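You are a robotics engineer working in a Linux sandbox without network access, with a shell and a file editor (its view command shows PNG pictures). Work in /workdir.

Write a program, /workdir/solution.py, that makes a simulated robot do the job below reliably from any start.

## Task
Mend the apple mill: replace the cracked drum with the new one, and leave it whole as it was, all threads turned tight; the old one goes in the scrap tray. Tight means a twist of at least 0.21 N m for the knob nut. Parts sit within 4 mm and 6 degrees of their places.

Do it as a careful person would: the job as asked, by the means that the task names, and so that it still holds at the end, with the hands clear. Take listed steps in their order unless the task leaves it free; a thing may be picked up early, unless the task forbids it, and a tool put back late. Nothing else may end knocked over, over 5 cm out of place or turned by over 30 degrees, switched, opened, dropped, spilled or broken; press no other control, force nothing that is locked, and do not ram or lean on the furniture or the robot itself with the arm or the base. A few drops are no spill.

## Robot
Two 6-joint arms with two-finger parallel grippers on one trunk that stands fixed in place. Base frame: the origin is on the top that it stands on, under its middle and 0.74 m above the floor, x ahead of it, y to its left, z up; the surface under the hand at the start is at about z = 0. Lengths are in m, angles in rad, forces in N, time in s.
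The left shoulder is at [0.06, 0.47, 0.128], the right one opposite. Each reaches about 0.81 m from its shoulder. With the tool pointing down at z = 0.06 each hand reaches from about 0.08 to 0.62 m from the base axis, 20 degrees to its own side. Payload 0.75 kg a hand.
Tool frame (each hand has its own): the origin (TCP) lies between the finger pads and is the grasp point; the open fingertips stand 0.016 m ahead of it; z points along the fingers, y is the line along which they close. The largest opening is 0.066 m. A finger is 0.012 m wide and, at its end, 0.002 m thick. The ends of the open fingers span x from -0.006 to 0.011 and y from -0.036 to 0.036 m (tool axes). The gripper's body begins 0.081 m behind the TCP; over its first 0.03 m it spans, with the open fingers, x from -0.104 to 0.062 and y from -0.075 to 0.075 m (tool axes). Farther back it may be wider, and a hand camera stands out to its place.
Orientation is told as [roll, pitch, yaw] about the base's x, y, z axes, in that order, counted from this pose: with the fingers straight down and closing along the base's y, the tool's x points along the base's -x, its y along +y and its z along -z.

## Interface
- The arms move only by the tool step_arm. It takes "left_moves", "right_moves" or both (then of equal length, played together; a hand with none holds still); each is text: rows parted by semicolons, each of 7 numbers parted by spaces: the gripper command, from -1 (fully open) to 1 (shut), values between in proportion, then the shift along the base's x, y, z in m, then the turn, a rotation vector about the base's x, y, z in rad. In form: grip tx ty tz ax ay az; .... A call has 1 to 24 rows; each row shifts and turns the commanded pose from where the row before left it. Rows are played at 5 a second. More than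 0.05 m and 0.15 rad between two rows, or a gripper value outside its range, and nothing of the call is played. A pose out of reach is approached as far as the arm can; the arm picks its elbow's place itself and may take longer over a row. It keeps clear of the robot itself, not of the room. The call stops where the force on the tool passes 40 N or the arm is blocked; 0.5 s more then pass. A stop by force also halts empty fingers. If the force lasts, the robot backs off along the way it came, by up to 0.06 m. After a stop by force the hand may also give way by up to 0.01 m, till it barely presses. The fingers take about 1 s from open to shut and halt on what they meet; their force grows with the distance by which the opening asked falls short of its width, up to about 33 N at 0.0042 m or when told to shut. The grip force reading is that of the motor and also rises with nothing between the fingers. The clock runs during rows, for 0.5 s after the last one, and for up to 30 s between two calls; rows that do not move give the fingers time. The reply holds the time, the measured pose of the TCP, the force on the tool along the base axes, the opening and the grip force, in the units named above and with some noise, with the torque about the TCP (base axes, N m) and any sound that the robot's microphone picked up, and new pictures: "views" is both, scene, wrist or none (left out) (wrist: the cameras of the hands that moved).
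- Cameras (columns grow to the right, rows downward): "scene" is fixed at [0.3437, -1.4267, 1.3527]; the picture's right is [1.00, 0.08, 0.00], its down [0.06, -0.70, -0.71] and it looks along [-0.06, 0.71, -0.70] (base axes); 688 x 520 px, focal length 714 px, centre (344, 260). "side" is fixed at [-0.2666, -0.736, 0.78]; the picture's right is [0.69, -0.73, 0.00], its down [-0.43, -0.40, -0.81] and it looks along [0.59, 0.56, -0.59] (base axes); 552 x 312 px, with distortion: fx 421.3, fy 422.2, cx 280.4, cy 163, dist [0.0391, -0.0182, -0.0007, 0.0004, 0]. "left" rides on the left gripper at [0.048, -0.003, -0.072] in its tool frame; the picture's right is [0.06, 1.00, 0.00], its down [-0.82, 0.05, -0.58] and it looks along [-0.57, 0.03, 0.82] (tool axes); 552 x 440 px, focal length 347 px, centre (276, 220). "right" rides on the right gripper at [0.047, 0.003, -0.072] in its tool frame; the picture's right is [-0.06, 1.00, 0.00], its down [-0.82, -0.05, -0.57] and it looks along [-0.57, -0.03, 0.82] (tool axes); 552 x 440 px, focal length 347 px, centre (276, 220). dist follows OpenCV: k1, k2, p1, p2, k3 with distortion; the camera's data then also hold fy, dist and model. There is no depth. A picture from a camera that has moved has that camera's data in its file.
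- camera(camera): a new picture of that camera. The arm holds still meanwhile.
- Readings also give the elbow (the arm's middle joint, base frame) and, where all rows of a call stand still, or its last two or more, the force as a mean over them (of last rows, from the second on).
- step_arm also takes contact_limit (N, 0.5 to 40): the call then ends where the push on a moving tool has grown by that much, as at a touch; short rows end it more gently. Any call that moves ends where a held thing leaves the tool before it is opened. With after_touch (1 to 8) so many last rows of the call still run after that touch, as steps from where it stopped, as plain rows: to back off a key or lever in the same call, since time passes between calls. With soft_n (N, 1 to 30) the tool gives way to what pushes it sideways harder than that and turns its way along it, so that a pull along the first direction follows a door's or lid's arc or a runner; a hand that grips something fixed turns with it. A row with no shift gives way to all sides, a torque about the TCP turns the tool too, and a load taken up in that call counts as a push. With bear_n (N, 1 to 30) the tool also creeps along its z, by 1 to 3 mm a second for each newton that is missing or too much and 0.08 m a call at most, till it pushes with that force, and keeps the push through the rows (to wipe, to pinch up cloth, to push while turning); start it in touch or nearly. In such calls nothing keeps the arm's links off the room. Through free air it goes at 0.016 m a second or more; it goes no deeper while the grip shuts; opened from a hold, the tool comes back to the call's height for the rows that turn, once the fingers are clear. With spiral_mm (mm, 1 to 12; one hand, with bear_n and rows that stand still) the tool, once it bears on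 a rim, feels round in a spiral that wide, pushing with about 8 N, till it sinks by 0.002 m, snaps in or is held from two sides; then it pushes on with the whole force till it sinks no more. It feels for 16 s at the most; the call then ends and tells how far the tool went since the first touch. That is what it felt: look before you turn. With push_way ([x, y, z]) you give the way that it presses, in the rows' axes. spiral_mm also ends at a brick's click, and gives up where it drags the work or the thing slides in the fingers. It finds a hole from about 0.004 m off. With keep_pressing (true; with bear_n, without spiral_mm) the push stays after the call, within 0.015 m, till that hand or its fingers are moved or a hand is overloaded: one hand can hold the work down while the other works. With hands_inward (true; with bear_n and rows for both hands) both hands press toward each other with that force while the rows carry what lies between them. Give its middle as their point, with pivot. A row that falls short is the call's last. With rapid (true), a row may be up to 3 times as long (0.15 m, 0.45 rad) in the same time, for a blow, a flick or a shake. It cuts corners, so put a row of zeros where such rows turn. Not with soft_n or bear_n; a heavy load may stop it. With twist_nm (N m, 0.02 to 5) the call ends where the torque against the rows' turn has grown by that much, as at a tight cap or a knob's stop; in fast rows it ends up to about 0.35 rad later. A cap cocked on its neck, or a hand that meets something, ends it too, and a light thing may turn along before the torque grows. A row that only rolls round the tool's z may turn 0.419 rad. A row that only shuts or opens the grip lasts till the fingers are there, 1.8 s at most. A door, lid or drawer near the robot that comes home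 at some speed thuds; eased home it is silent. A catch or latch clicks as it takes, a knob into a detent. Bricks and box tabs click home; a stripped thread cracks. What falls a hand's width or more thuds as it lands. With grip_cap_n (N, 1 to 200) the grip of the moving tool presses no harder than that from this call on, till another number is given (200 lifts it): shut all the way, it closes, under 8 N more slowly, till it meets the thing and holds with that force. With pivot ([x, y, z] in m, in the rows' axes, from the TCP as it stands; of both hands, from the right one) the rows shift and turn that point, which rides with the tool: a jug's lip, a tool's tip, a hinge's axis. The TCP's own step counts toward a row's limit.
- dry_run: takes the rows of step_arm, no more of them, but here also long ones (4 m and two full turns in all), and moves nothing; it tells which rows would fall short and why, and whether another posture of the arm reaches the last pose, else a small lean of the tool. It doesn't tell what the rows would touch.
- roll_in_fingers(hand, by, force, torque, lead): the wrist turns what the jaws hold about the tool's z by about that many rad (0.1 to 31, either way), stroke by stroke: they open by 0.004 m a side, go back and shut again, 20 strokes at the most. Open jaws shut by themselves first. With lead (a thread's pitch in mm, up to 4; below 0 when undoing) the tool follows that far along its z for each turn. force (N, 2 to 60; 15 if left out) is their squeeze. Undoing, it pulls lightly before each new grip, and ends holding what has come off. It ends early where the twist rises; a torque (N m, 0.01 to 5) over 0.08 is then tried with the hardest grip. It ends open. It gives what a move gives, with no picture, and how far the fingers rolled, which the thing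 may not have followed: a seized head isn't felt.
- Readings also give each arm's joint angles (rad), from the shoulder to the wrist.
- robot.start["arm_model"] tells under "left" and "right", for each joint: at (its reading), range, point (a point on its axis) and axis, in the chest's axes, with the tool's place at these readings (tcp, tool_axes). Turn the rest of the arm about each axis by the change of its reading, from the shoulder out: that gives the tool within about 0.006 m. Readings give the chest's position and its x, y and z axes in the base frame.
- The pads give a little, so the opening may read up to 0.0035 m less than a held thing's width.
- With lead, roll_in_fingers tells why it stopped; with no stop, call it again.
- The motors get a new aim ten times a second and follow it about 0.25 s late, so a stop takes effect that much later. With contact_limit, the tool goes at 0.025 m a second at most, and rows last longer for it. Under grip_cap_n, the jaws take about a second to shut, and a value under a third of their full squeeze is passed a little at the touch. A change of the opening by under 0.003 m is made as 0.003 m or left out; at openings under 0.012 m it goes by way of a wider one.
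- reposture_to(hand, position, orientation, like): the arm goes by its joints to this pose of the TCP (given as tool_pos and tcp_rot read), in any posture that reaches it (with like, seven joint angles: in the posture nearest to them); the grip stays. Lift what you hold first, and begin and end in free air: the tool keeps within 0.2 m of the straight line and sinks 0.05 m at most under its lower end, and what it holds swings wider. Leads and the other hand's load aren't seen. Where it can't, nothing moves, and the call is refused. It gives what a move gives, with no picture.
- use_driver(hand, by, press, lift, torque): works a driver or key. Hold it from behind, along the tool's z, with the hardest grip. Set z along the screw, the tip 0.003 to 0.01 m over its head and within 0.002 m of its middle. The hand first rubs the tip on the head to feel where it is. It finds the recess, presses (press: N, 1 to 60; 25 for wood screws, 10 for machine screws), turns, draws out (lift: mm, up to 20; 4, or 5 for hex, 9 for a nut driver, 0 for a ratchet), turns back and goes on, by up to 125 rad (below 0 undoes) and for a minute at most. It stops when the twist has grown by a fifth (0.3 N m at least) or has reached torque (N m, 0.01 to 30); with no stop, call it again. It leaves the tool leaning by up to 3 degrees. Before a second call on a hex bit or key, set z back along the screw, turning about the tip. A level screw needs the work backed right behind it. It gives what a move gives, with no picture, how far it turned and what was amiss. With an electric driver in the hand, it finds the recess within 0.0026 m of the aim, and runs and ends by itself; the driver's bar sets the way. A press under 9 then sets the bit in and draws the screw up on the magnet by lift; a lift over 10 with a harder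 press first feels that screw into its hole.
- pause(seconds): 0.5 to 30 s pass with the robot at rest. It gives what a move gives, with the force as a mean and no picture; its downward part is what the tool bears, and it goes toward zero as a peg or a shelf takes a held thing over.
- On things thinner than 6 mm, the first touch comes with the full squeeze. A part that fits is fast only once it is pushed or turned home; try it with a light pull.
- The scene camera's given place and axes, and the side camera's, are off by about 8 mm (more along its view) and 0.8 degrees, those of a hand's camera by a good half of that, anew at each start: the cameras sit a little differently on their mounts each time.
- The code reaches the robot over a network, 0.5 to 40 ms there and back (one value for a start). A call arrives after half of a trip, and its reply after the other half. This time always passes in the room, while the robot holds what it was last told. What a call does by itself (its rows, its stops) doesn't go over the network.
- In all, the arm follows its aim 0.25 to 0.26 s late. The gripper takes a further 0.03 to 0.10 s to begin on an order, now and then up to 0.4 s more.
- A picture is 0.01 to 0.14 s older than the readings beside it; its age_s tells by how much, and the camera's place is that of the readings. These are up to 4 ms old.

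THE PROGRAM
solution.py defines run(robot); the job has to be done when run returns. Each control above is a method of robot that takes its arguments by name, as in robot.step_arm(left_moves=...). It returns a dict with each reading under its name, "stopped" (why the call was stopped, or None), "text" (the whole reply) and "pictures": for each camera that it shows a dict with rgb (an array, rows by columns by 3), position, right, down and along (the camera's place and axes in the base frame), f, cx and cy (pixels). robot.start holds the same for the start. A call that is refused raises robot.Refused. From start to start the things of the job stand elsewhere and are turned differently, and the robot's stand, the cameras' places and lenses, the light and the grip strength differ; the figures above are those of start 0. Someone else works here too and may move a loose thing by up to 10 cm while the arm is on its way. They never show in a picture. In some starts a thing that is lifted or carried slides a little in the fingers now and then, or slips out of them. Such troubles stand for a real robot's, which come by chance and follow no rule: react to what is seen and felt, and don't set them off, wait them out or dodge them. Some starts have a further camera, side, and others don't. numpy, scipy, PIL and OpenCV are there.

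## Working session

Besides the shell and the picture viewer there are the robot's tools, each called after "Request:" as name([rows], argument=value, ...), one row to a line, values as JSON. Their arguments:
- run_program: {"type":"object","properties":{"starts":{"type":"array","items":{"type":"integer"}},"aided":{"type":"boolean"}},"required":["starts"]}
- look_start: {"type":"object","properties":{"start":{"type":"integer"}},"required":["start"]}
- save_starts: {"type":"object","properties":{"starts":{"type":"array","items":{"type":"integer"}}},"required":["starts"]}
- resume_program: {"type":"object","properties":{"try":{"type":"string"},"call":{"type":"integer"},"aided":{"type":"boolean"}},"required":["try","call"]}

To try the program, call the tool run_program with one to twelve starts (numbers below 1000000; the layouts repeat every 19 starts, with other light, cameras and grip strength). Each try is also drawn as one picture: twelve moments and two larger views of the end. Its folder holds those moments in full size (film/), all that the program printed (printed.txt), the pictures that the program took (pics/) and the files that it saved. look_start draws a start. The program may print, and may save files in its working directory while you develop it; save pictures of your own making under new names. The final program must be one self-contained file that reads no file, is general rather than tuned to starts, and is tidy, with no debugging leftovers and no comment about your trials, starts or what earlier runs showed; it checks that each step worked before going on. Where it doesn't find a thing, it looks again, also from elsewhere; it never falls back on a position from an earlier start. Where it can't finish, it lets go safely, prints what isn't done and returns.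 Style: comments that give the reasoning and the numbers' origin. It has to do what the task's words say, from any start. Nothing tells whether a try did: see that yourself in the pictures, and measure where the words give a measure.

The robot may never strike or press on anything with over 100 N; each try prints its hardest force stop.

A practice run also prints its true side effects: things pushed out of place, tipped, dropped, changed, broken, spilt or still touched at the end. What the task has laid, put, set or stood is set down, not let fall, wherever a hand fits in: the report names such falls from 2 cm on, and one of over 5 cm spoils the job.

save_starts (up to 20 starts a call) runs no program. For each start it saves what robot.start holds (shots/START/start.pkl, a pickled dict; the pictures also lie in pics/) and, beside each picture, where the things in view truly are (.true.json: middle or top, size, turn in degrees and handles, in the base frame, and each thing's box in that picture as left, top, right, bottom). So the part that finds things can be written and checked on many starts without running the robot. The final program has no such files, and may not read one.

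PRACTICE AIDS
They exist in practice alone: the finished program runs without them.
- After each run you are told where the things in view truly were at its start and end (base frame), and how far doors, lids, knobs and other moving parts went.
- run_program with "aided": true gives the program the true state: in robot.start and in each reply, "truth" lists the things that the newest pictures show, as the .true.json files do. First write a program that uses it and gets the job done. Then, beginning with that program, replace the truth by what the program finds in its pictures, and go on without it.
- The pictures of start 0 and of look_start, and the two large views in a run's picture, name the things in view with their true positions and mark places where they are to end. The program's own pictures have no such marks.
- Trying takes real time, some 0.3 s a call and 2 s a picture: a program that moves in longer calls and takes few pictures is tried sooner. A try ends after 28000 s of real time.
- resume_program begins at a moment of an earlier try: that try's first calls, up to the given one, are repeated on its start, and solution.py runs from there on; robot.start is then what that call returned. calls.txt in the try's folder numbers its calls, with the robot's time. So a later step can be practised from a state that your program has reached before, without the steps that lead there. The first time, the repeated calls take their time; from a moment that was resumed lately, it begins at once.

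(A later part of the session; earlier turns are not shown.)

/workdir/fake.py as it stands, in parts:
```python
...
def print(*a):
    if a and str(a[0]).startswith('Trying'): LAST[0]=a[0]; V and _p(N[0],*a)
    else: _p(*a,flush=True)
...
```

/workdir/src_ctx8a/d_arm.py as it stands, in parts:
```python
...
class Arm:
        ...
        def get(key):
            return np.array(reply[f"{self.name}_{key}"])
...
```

View /workdir/v/a.png

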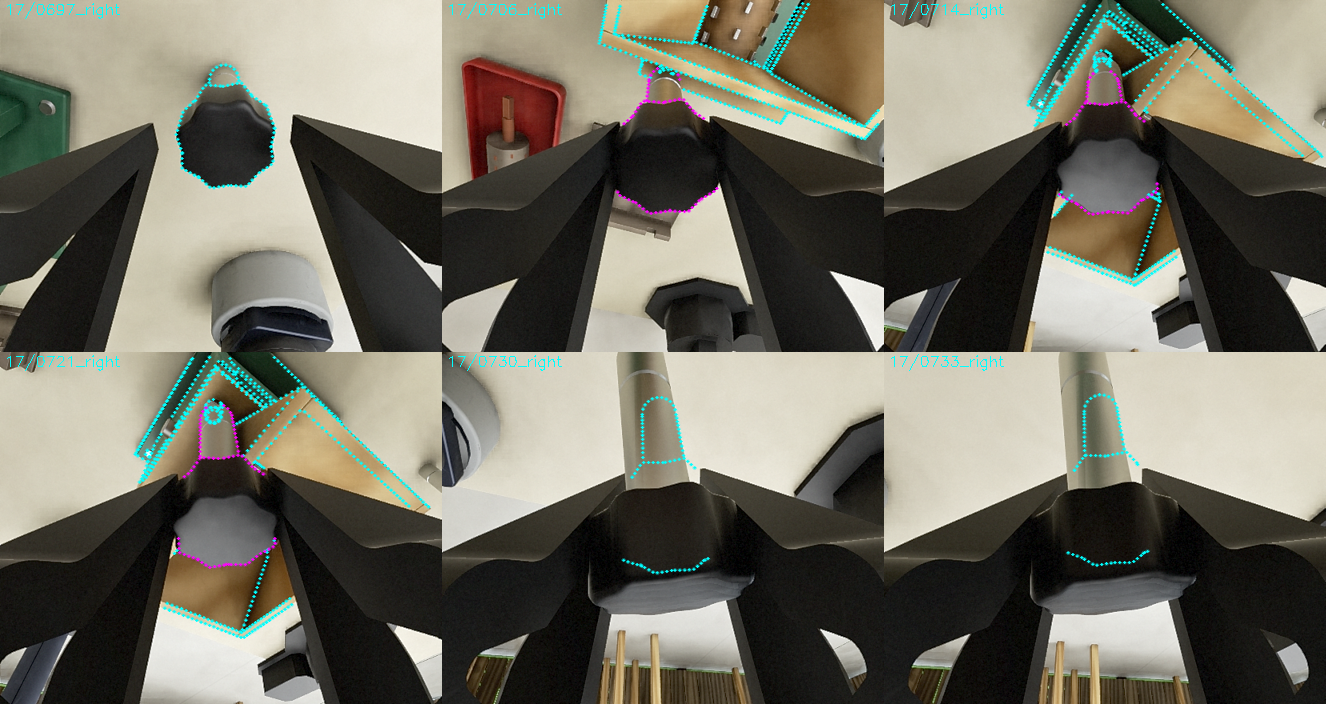

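```bash
cd /workdir && cat > tv.py <<'E'
import sys,glob,pickle,numpy as np
from scipy.spatial.transform import Rotation as Ro
np.set_printoptions(precision=1,suppress=True,linewidth=200)
run,name,a,b=sys.argv[1],sys.argv[2],int(sys.argv[3]),int(sys.argv[4])
for f in sorted(glob.glob(f'runs/{run}/view_*.pkl')):
    n=int(f.split('_')[-2])
    if a<=n<=b:
        d=pickle.load(open(f,'rb')); T=d['tool']
        print(n,T[:3,3],'z',T[:3,2].round(3).tolist(),'q',d['q'].round(2).tolist(),'op %.1f'%d['opening'],[((np.array(t['centre'])*1000-d['m']).round(0).tolist(),t['yaw'],t.get('tilt')) for t in d['truth'] or [] if name in t['name'] and 'centre' in t])
E
python3 tv.py 037_start17 nut 690 735; echo; awk '/STEP 15 /{p=1} p' runs/037_start13/log.txt | grep -v "push miss" | cut -c1-190 | head -50
```

```text
694 [-155.7 -107.7  124.6] z [-0.012, -0.002, -1.0] q [1.42, -0.11, 2.06, 0.02, 1.21, -0.58] op 65.9 [([-155.0, -109.0, 40.0], -45.0, 0), ([98.0, -199.0, 40.0], -90.0, 0)]
697 [-155.2 -108.1   89.6] z [-0.001, -0.002, -1.0] q [1.43, -0.07, 2.13, 0.01, 1.08, -0.57] op 45.7 [([-155.0, -109.0, 40.0], -45.0, 0), ([98.0, -199.0, 40.0], -90.0, 0)]
706 [ 35.2  55.1 238.8] z [0.021, 0.035, -0.999] q [1.11, 0.67, 0.51, 0.01, 1.92, -0.9] op 29.5 [([36.0, 56.0, 202.0], -45.0, 2), ([98.0, -199.0, 40.0], -90.0, 0)]
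714 [ 33.8  54.3 215.7] z [-0.053, -0.058, -0.997] q [1.1, 0.84, 0.27, 0.03, 2.11, -2.74] op 29.5 [([34.0, 54.0, 180.0], 61.0, 2), ([98.0, -199.0, 40.0], -90.0, 0)]
721 [ 31.8  52.7 215.8] z [-0.033, -0.072, -0.997] q [1.1, 0.81, 0.33, 0.01, 2.08, -2.78] op 29.5 [([34.0, 53.0, 180.0], 63.0, 5), ([98.0, -199.0, 40.0], -90.0, 0)]
730 [-152.3 -104.5  196.5] z [-0.152, -0.105, -0.983] q [1.34, -0.08, 1.78, 0.13, 1.58, -2.24] op 23.4 [([-136.0, -96.0, 189.0], 48.0, 18), ([98.0, -199.0, 40.0], -90.0, 0)]
733 [-153.4 -105.5  101.1] z [-0.152, -0.112, -0.982] q [1.34, 0.01, 2.01, 0.14, 1.27, -2.28] op 23.4 [([-137.0, -96.0, 93.0], 48.0, 18), ([98.0, -199.0, 40.0], -90.0, 0)]

829 STEP 15 knob nut t 1541.5 rss 317
829  choose knob nut -> mill right from [-142.3 -135.7 73.7 179.8 -0.2 -68.0] e0.0 to [-36.0 -58.0 198.0 180.0 0.0 -67.5] e0.0 0.3s
832   went r [-142.3 -135.5 123.7 179.8 -0.2 -68.0] miss [1.2 0.7 -0.1 -0.2 -0.0 -0.3]
833   see knob nut ok 0.70/78 0.70  d [1.1 -0.9 -0.8 0.2 -0.1 -0.4] err [0.7 -1.9 1.3] y-90.0 t0 
836   see knob nut ok 0.67/101 0.67  d [0.1 0.2 -0.3 0.1 -0.0 0.3] err [0.8 -1.8 1.0] y-90.0 t0 
843   closed 29.5 F 33
844  choose knob nut -> mill right from [-140.5 -138.3 91.7 -179.9 -0.3 -68.3] e0.0 to [-35.8 -58.5 198.3 180.0 0.0 -67.5] e0.0 0.0s
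845    !! step_arm stopped in row 6 (right hand): the held thing left the tool; the commanded pose is now the measured one stopped in row 6 (right hand): the held thing left the tool; the co
846 PRINT Trying again: the knob nut has slipped out of the fingers.
850  search knob nut
853   went r [-38.2 -137.4 282.6 180.0 10.0 -0.0] miss [1.0 -0.1 0.8 -0.3 0.2 -0.1]
857   went r [-228.6 -86.4 282.6 180.0 10.0 150.0] miss [-0.0 1.8 0.1 0.0 -0.0 -0.0]
858   find NUT [-138.3 -142.6 -1.9 -0.2 0.1 89.1] 0.75 0.68 0.72 0.75 0.78 0.68 0.76 0.68 0.78 0.69 0.76 0.68 0.19 0.14 0.18 0.23 0.27 0.28 0.36 0.32 0.45 0.70 0.72 0.67
858  inspect knob nut
861   went r [-160.6 -129.8 123.2 180.0 10.0 150.0] miss [0.0 -0.3 -0.9 -0.3 0.1 -0.4]
862   see knob nut ok 0.61/81 0.63  d [0.3 0.0 0.2 0.6 0.4 -1.3] err [1.1 -0.9 -1.3] y-91.0 t0 0.61 0.59 0.55 0.59
862  choose knob nut -> mill right from [-137.8 -143.2 70.3 180.0 0.5 -69.7] e0.0 to [-36.0 -58.0 198.0 180.0 0.0 -67.5] e0.0 0.3s
864   went r [-137.6 -143.6 120.3 180.0 0.5 -69.7] miss [-0.0 1.3 2.5 0.0 -0.3 -0.1]
865   see knob nut ok 0.70/79 0.69  d [-0.7 -0.1 2.3 -0.4 -0.2 0.6] err [0.3 -0.7 1.0] y-91.0 t0 
868   see knob nut ok 0.66/101 0.66  d [0.1 0.1 -0.2 0.1 -0.1 0.6] err [0.4 -0.7 0.8] y-91.0 t0 
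870   closed 29.5 F 33
871  choose knob nut -> mill right from [-139.0 -142.7 92.4 -179.7 -0.0 -68.1] e0.0 to [-36.2 -57.5 198.9 180.0 0.0 -67.5] e0.0 0.0s
874   went r [-36.2 -57.5 238.1 180.0 0.0 -67.5] miss [0.3 0.3 0.2 -0.2 -0.3 -0.0]
875   mill r ok 0.70/255 jump [0.2 -0.1 -0.4 0.2 0.1 0.1]
875   held knob nut ok 0.63/75 0.64  d [-0.1 0.8 0.3 -0.6 0.3 -0.1] err [0.2 0.4 -0.9] y-90.0 t0 
876   roll -1.931 tq 0.00 lag -0.005 z 238.1 open 29.5 [-1.7 -3.2 -3.5]
879   mill r ok 0.86/191 jump [-0.2 -0.0 -0.0 -0.2 -0.2 0.2]
879   held knob nut ok 0.48/59 0.46  d [-0.1 0.1 -0.1 -0.0 -0.1 -0.1] err [-0.1 -0.4 -0.9] y20.0 t0 
882   roll 5.500 tq -0.04 lag 0.010 z 204.8 open 29.5 [1.0 0.8 10.3]
889   closed 29.8 F 16
890   roll 5.500 tq 0.04 lag 0.009 z 204.3 open 29.8 [1.8 4.8 -0.1]
893   closed 29.8 F 12
894   roll 5.500 tq 0.06 lag 0.014 z 203.7 open 29.8 [0.5 1.2 -0.4]
897   closed 29.8 F 13
898   roll 5.500 tq 0.02 lag 0.016 z 202.5 open 29.8 [0.8 3.1 0.5]
901   closed 29.8 F 16
902   roll 5.500 tq 0.05 lag 0.020 z 201.8 open 29.8 [2.2 5.5 3.4]
905   closed 29.8 F 13
906   roll 5.500 tq 0.05 lag 0.021 z 200.6 open 29.8 [0.4 2.4 0.2]
911   closed 30.0 F 13
912    !! step_arm stopped in row 24 (right hand): the torque grew by the amount asked; the commanded pose is now the measured one stopped in row 24 (right hand): the torque grew by the amou
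916   closed 30.6 F 33
917   roll 0.030 tq 0.24 lag 0.027 z 199.6 open 30.6 [-2.5 -4.7 -0.9]
918   roll 0.012 tq 0.25 lag 0.037 z 199.6 open 30.6 [-1.4 -4.3 -1.1]
919   roll 0.012 tq 0.34 lag 0.045 z 199.5 open 30.6 [-0.2 0.6 0.6]
920   roll 0.012 tq 0.38 lag 0.045 z 199.5 open 30.6 [2.4 3.5 0.8]
921   roll 0.012 tq 0.39 lag 0.045 z 199.5 open 30.6 [2.0 0.9 0.0]
922   roll 0.012 tq 0.41 lag 0.048 z 199.6 open 30.6 [-0.3 -2.5 0.2]
923   roll 0.012 tq 0.44 lag 0.043 z 199.5 open 30.6 [1.5 1.0 0.0]
924   roll -0.030 tq 0.12 lag 0.010 z 199.6 open 30.6 [-0.6 -1.4 0.8]
```

```bash
cd /workdir && for s in 13 14 1; do echo == $s; awk '/STEP 3 /{p=1} /STEP 4 /{p=0} p' runs/037_start$s/log.txt | grep -v "mill r" | tail -n +7 | cut -c1-150 | head -48; done
```

```text
== 13
255   went r [-12.4 -91.2 186.3 180.0 0.0 180.0] miss [0.6 0.8 0.7 0.2 -0.4 -0.2]
256   see handwheel ok 0.83/148 0.00  d [-0.1 0.3 -0.4 -0.1 -0.9 -0.1] err [-0.1 0.1 -0.4] y90.0 t90 
259   see handwheel ok 0.82/166 0.00  d [-0.2 0.0 0.8 0.0 0.2 0.0] err [-0.3 0.1 0.4] y90.0 t90 
261   closed 11.6 F 33
262   push miss [-0.5 -0.5 -0.6 -0.0 0.1 0.1] F [3.3 7.4 -0.7]
262  choose handwheel -> slotted block right from [-13.9 -119.1 135.6 -179.9 0.4 180.0] e0.0 to [-37.5 -291.3 101.4 -180.0 0.6 179.9] e0.2 0.0s
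266   went r [-37.9 -291.2 139.6 -180.0 0.6 179.9] miss [-0.0 -2.0 -0.2 -0.4 0.0 -0.1]
267   held handwheel ok 0.83/138 0.83  d [0.2 -0.1 0.0 0.2 -1.6 0.1] err [-0.1 0.3 0.9] y-88.0 t90 
267   see slotted block ok 0.53/38 0.52  d [-0.8 1.3 0.3 0.1 0.7 -0.2] err [0.4 -0.5 0.4] y-90.0 t0 
271   held handwheel ok 0.74/124 0.74  d [0.3 0.0 -0.3 -0.0 -0.6 -0.0] err [-0.2 -1.1 0.7] y99.0 t106 
271   see slotted block ok 0.80/78 0.58  d [0.3 -1.1 -0.2 -0.2 -0.0 0.4] err [0.7 -1.6 0.2] y-90.0 t0 
274   held handwheel ok 0.76/126 0.76  d [0.0 -0.0 0.0 0.0 -0.0 0.0] err [-0.6 -0.9 1.2] y101.0 t105 
274   see slotted block ok 0.83/79 0.82  d [0.1 0.2 0.2 -0.0 -0.0 -0.1] err [0.8 -1.3 0.4] y-90.0 t0 
275   push miss [-0.8 -0.3 -0.1 -0.1 -0.0 -0.1] F [-0.1 -1.2 4.2]
276   push miss [0.2 1.5 0.9 0.2 -0.2 0.0] F [0.4 0.6 3.6]
277   push miss [4.1 1.2 6.1 0.9 -1.0 -0.4] F [-5.1 -6.6 13.4]
278   push miss [3.4 3.5 5.7 1.0 -0.9 -0.1] F [-4.4 -2.5 13.2]
279   held handwheel ok 0.32/55 0.75 WIDE d [3.8 -1.7 -10.4 2.1 1.6 1.4] err [-1.0 0.2 1.4] y-166.0 t89 
279   see slotted block ok 0.60/56 0.61  d [-0.2 0.7 0.6 0.2 0.1 0.0] err [0.6 -0.6 1.0] y-90.0 t0 
279 PRINT Trying again: the handwheel does not go into the slot.
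280   push miss [0.2 -0.5 -1.2 -0.1 0.0 0.1] F [0.2 0.9 -6.9]
280  choose handwheel -> slotted block right from [-30.9 -288.0 109.9 179.1 -1.2 -179.9] e0.1 to [-32.3 -290.1 91.8 177.6 -0.6 -178.5] e0.3 0.0s
283   went r [-32.3 -290.2 130.0 177.6 -0.6 -178.5] miss [1.2 0.1 1.2 0.2 0.0 -0.2]
284   held handwheel ok 0.78/126 0.79  d [-0.5 0.3 -0.3 -0.4 0.8 -0.2] err [-0.8 -0.0 1.2] y164.0 t91 
284   see slotted block ok 0.48/36 0.48  d [-0.1 -0.4 -0.2 -0.1 0.0 -0.2] err [0.5 -1.0 0.8] y-90.0 t0 
286   held handwheel ok 0.70/115 0.75  d [0.5 0.0 -0.2 -0.0 -1.0 -0.1] err [-0.7 -0.6 1.4] y99.0 t105 
286   see slotted block ok 0.81/88 0.65  d [0.4 -0.2 -0.5 -0.1 -0.1 0.3] err [0.9 -1.2 0.3] y-90.0 t0 
287   push miss [-0.4 -0.1 -0.1 0.2 0.1 -0.1] F [0.1 -0.8 2.7]
288   push miss [1.3 0.5 0.5 0.3 0.0 0.0] F [-0.1 -0.4 6.0]
289   push miss [3.8 -0.3 4.7 0.5 -0.6 -0.3] F [-3.2 -4.3 11.1]
290   push miss [4.1 3.3 8.3 1.4 -1.3 -0.3] F [-6.0 -5.1 21.3]
291   held handwheel ok 0.41/66 0.71 WIDE d [3.2 -1.0 -7.3 1.5 3.2 -0.2] err [-0.5 -0.2 0.8] y-179.0 t90 
291   see slotted block ok 0.62/66 0.62  d [-0.4 0.4 0.4 0.2 -0.1 -0.1] err [0.5 -0.8 0.7] y-90.0 t0 
291 PRINT Trying again: the handwheel does not go into the slot.
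292   push miss [-0.7 -0.2 -0.8 -0.3 0.4 0.2] F [1.2 1.2 -6.7]
292  choose handwheel -> slotted block right from [-28.6 -287.6 102.0 177.1 0.3 -178.8] e0.2 to [-23.5 -289.8 84.1 176.3 -12.4 -179.1] e0.3 0.0s
295   went r [-23.5 -289.9 122.3 176.3 -12.4 -179.1] miss [0.2 -0.3 0.4 -0.1 0.2 -0.3]
296   held handwheel ok 0.80/124 0.81  d [-0.7 -0.0 -0.0 -0.1 1.5 0.2] err [0.1 0.1 1.8] y179.0 t90 
296   see slotted block ok 0.69/64 0.69  d [0.7 0.1 -0.4 -0.1 -0.1 -0.0] err [1.2 -0.7 0.3] y-90.0 t0 
301   held handwheel ok 0.71/111 0.72  d [0.5 -0.0 -0.1 0.1 -0.9 -0.1] err [0.4 -1.4 1.0] y138.0 t105 
301   see slotted block ok 0.83/108 0.83  d [0.2 -0.8 -0.4 -0.1 0.1 0.1] err [1.4 -1.4 -0.1] y-90.0 t0 
307   held handwheel ok 0.71/110 0.73  d [-0.1 0.0 -0.0 -0.0 0.3 0.0] err [-0.2 -1.0 1.2] y140.0 t105 
307   see slotted block ok 0.85/107 0.85  d [-0.0 0.0 -0.2 0.2 0.1 0.0] err [1.4 -1.4 -0.3] y-90.0 t0 
310   held handwheel ok 0.70/110 0.70  d [0.1 -0.0 -0.0 0.0 -0.2 -0.0] err [0.3 -1.4 1.0] y139.0 t106 
310   see slotted block ok 0.88/110 0.88  d [-0.2 0.1 0.1 -0.0 0.1 0.0] err [1.2 -1.3 -0.2] y-90.0 t0 
311   push miss [-0.8 0.2 0.8 0.1 -0.0 -0.1] F [-1.2 -2.4 5.7]
312   push miss [-0.4 1.2 1.2 0.2 -0.1 0.1] F [0.2 0.8 5.7]
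313   push miss [1.7 -0.5 5.6 0.6 -0.7 -0.5] F [-6.0 -6.9 22.7]
== 14
255   see handwheel ok 0.83/157 0.00  d [-0.1 0.2 -0.3 0.1 0.2 -0.2] err [-0.2 -0.0 -0.3] y90.0 t90 
258   see handwheel ok 0.83/183 0.00  d [-0.1 0.0 -0.1 -0.1 0.4 0.1] err [-0.2 -0.0 -0.4] y90.0 t90 
260   closed 11.5 F 33
261   push miss [-0.5 -0.3 -0.9 0.1 0.1 0.1] F [2.9 8.6 -0.7]
261  choose handwheel -> slotted block right from [12.7 -118.9 134.5 179.9 0.7 -0.0] e0.0 to [-12.9 -289.6 100.5 179.9 -0.4 -0.1] e0.3 0.0s
265   went r [-13.1 -289.6 138.7 179.9 -0.4 -0.1] miss [0.3 0.1 0.1 0.0 0.2 0.1]
266   held handwheel ok 0.87/148 0.86  d [-0.2 0.1 -0.8 -0.1 0.4 -0.2] err [-0.8 0.5 0.5] y-1.0 t90 
266   see slotted block ok 0.66/64 0.56  d [-0.9 0.5 -0.6 0.2 0.3 -0.4] err [-1.0 0.2 -1.2] y-90.0 t0 
273   held handwheel ok 0.81/138 0.81  d [0.1 -0.0 -0.4 0.0 0.4 0.1] err [-1.1 -0.5 0.5] y89.0 t105 
273   see slotted block ok 0.73/121 0.73  d [0.6 -0.5 -0.2 -0.1 -0.7 0.1] err [-0.5 -0.3 -1.4] y-90.0 t0 
279   held handwheel ok 0.79/133 0.79  d [0.0 -0.0 -0.0 0.0 0.1 0.0] err [-1.1 0.5 -0.2] y89.0 t105 
279   see slotted block ok 0.77/121 0.77  d [0.0 0.3 -0.2 -0.0 0.1 0.0] err [-0.5 -0.1 -1.5] y-90.0 t0 
280   push miss [0.4 0.1 0.8 -0.0 -0.2 -0.2] F [0.3 -1.9 7.6]
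281   push miss [-0.5 1.7 2.0 0.5 -0.4 -0.4] F [1.6 3.9 3.2]
282   push miss [4.3 2.1 5.8 1.4 -1.3 -0.4] F [0.5 -9.5 14.6]
283   push miss [6.8 3.6 8.8 1.9 -1.7 -0.5] F [2.5 -5.9 17.7]
284   held handwheel ok 0.37/67 0.78 WIDE d [-7.4 1.4 -7.9 -1.5 -13.7 -1.0] err [-0.7 -0.1 0.1] y177.0 t91 
284   see slotted block ok 0.64/101 0.64  d [-0.9 0.1 0.5 0.3 0.5 0.0] err [-1.3 -0.0 -1.1] y-90.0 t0 
284 PRINT Trying again: the handwheel does not go into the slot.
285   push miss [-1.8 -1.4 -0.9 0.0 -0.1 -0.0] F [0.6 0.5 -7.3]
285  choose handwheel -> slotted block right from [-8.1 -287.7 109.5 -178.0 -1.5 -0.9] e0.3 to [-4.8 -290.0 90.0 -178.3 2.0 -1.5] e0.4 0.0s
288   went r [-4.9 -290.2 128.1 -178.3 2.0 -1.5] miss [-1.3 -0.1 0.5 0.4 -0.1 0.1]
289   held handwheel ok 0.79/113 0.80  d [0.1 -0.3 0.2 0.4 -0.0 0.1] err [-0.9 -0.5 -0.2] y175.0 t91 
289   see slotted block ok 0.57/88 0.58  d [0.2 -0.1 0.0 -0.1 0.1 0.1] err [-1.1 -0.1 -1.1] y-90.0 t0 
293   held handwheel ok 0.78/111 0.79  d [0.1 -0.1 -0.2 0.1 0.2 0.2] err [-0.9 -0.9 0.2] y135.0 t106 
293   see slotted block ok 0.79/139 0.80  d [0.7 -0.6 -0.4 -0.2 -0.9 -0.1] err [-0.5 -0.6 -1.5] y-90.0 t0 
294   push miss [0.8 -0.0 0.3 0.1 -0.2 0.1] F [2.6 2.8 1.6]
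295   push miss [-0.9 0.7 0.8 0.1 0.1 -0.2] F [3.3 4.7 -0.7]
296   push miss [-1.5 -1.7 -0.7 0.2 0.0 -0.1] F [-2.3 -2.9 -3.5]
297   push miss [-0.8 -0.6 1.9 0.2 -0.3 -0.4] F [-3.4 -6.2 5.6]
298   held handwheel ok 0.85/118 0.84  d [-0.8 0.7 -0.6 -1.2 -1.5 -0.1] err [-1.0 -0.3 -0.1] y-178.0 t89 
298   see slotted block ok 0.71/112 0.72  d [-2.3 -1.8 0.5 0.2 -0.1 -0.5] err [-0.8 -0.4 -1.0] y-91.0 t0 
303   see handwheel ok 0.82/159 0.82  d [-0.0 -0.7 -0.7 1.0 -0.3 -0.1] err [-1.1 -0.0 -1.0] y179.0 t90 
303 CHECKPOINT s04
== 1
250   went r [12.4 -91.2 186.3 180.0 0.0 0.0] miss [0.5 0.1 0.4 -0.1 0.2 -0.2]
251   see handwheel ok 0.82/151 0.00  d [-0.5 0.3 -0.5 0.1 0.4 -0.0] err [-0.5 0.1 -0.5] y90.0 t90 
254   see handwheel ok 0.83/172 0.00  d [-0.0 -0.1 -0.0 -0.2 0.2 -0.0] err [-0.5 0.0 -0.5] y90.0 t90 
258   closed 11.8 F 31
259   push miss [-0.0 -0.4 -0.9 -0.3 0.1 0.1] F [4.2 6.8 -0.2]
259  choose handwheel -> slotted block right from [12.4 -118.9 134.5 179.5 0.5 -0.1] e0.0 to [-12.6 -290.9 101.6 -179.8 -0.7 -0.2] e0.4 0.0s
263   went r [-13.1 -291.1 139.8 -179.8 -0.7 -0.2] miss [1.6 -0.6 0.5 0.1 -0.1 -0.1]
264   held handwheel ok 0.83/149 0.83  d [0.8 -0.3 0.7 0.3 1.9 0.2] err [-0.9 -0.0 -0.7] y20.0 t91 
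264   see slotted block ok 0.68/95 0.68  d [-1.4 0.4 -0.1 -0.1 -0.1 0.0] err [-0.7 -0.6 -0.3] y-90.0 t0 
271   held handwheel ok 0.74/136 0.77  d [2.5 0.2 1.7 -0.2 2.5 0.1] err [-0.5 -0.4 0.7] y76.0 t105 
271   see slotted block ok 0.84/137 0.84  d [0.2 -0.8 -0.7 -0.4 -0.2 -0.1] err [-0.5 -1.3 -1.0] y-90.0 t0 
277   held handwheel ok 0.75/139 0.72  d [0.0 -0.0 0.0 0.0 0.1 0.0] err [-0.9 -1.2 0.2] y83.0 t105 
277   see slotted block ok 0.86/112 0.87  d [-0.3 0.1 0.1 0.2 0.1 -0.1] err [-0.8 -1.3 -0.9] y-90.0 t0 
283   held handwheel ok 0.76/140 0.72  d [-0.0 0.0 0.0 -0.1 -0.0 -0.0] err [-1.0 -1.1 0.5] y85.0 t106 
283   see slotted block ok 0.87/108 0.87  d [0.4 -0.1 0.2 -0.1 0.3 0.3] err [-0.3 -1.4 -0.7] y-90.0 t0 
284   push miss [0.2 0.2 0.9 0.1 -0.2 -0.0] F [-0.2 -0.9 2.2]
285   push miss [1.3 2.2 1.3 0.5 -0.2 0.1] F [2.0 1.0 5.9]
286   push miss [3.7 1.7 5.5 0.8 -1.2 -0.3] F [-2.4 -4.2 11.2]
287   push miss [10.8 2.4 12.9 1.4 -3.1 -0.4] F [1.5 -6.8 24.0]
288   held handwheel ok 0.71/129 0.72  d [-7.2 1.2 -2.8 -1.7 -10.0 -1.0] err [-1.4 -0.6 -0.6] y179.0 t90 
288   see slotted block ok 0.78/114 0.78  d [-0.6 0.1 0.1 0.3 -0.1 -0.2] err [-0.9 -1.4 -0.6] y-90.0 t0 
288 PRINT Trying again: the handwheel does not go into the slot.
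289   push miss [-1.6 1.4 0.2 0.1 -0.0 0.3] F [0.8 1.5 -5.7]
289  choose handwheel -> slotted block right from [-3.8 -287.0 120.0 -178.8 0.7 0.2] e0.2 to [-2.9 -291.7 97.7 -178.4 8.7 -1.1] e0.6 0.0s
292   went r [-3.4 -291.7 135.9 -178.4 8.7 -1.1] miss [-0.6 0.7 0.7 0.2 -0.2 0.2]
293   held handwheel ok 0.71/125 0.70  d [-0.1 -0.0 -0.1 0.0 -0.3 0.0] err [-0.6 -0.2 -0.1] y176.0 t91 
293   see slotted block ok 0.75/103 0.76  d [0.8 0.6 0.6 -0.1 -0.2 0.1] err [-0.1 -0.8 -0.0] y-90.0 t0 
296   held handwheel ok 0.76/131 0.77  d [-0.0 -0.1 0.0 0.1 0.3 0.1] err [-1.0 -0.7 -0.5] y132.0 t106 
296   see slotted block ok 0.85/121 0.85  d [-0.5 -0.7 -1.3 -0.2 0.0 -0.1] err [-0.6 -1.5 -1.3] y-90.0 t0 
302   held handwheel ok 0.62/108 0.76 WIDE d [-0.1 -0.0 0.2 -0.0 0.2 0.1] err [-1.4 -0.1 -0.6] y132.0 t106 
302   see slotted block ok 0.84/119 0.84  d [0.1 0.1 0.1 -0.0 0.0 -0.0] err [-0.6 -1.4 -1.2] y-90.0 t0 
308   held handwheel ok 0.77/135 0.76  d [0.1 -0.0 -0.0 0.0 -0.1 0.0] err [-1.6 -1.0 -0.4] y133.0 t106 
308   see slotted block ok 0.86/123 0.86  d [-0.1 -0.1 0.1 -0.1 0.0 0.0] err [-0.7 -1.5 -1.1] y-90.0 t0 
309   push miss [-0.4 0.8 -0.3 0.3 0.4 -0.1] F [0.2 0.1 2.2]
310   push miss [0.3 1.5 0.6 -0.3 -0.0 -0.3] F [5.6 -0.8 -0.1]
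311   push miss [-0.2 0.6 -1.1 0.1 0.3 -0.0] F [-4.0 -1.3 -2.1]
312   push miss [0.3 0.8 1.1 0.1 -0.1 -0.4] F [-5.2 -4.3 3.7]
313   held handwheel ok 0.78/129 0.78  d [-0.4 -0.1 0.9 -0.1 -1.4 -0.0] err [-1.8 0.1 -1.0] y178.0 t90 
313   see slotted block ok 0.77/140 0.77  d [-0.2 1.4 0.4 0.6 -0.1 -0.8] err [-0.9 -0.3 -0.7] y-91.0 t0 
318   see handwheel ok 0.85/165 0.84  d [0.8 0.4 1.0 0.0 -0.5 0.1] err [-0.9 -0.4 -0.0] y179.0 t90 
318 CHECKPOINT s04
```

```bash
cd /workdir; ls; wc src/*.py
```

```text
__pycache__
an.py
ba0.py
dev_arm.py
dev_arm2.py
dev_cal.py
dev_col.py
dev_dims.py
dev_finger.py
dev_id.py
dev_id2.py
dev_model.py
dev_sv.py
dev_top.py
dims0.pkl
dims1.pkl
exp1.py
exp10.py
exp11.py
exp12.py
exp13.py
exp14.py
exp15.py
exp16.py
exp17.py
exp2.py
exp3.py
exp4.py
exp5.py
exp6.py
exp7.py
exp8.py
exp9.py
exp_fine.py
exp_id.py
fake.py
harness.py
lf.py
lf2.py
lf3.py
lib.py
m1.py
m2.py
m3.py
m4.py
m5.py
m6.py
m7.py
m8.py
m9.py
meas.py
mk.sh
mont.py
mov.py
mv.py
old_e_bench.py
pics
plot.py
refit.py
runs
shots
slot.py
solution.py
src
src_ctx3
src_ctx4
src_ctx5
src_ctx6
src_ctx8a
start0
steps.py
t.py
t2.py
t_mill.py
t_survey.py
tr.py
tv.py
v
   232   1162   9265 src/a_geom.py
   335   2351  18518 src/b_see.py
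   199   1643  11065 src/c_parts.py
   315   2040  16331 src/d_arm.py
   293   1952  15065 src/e_bench.py
   314   2117  17286 src/f_watch.py
   364   1987  17279 src/g_work.py
  2052  13252 104809 total
```

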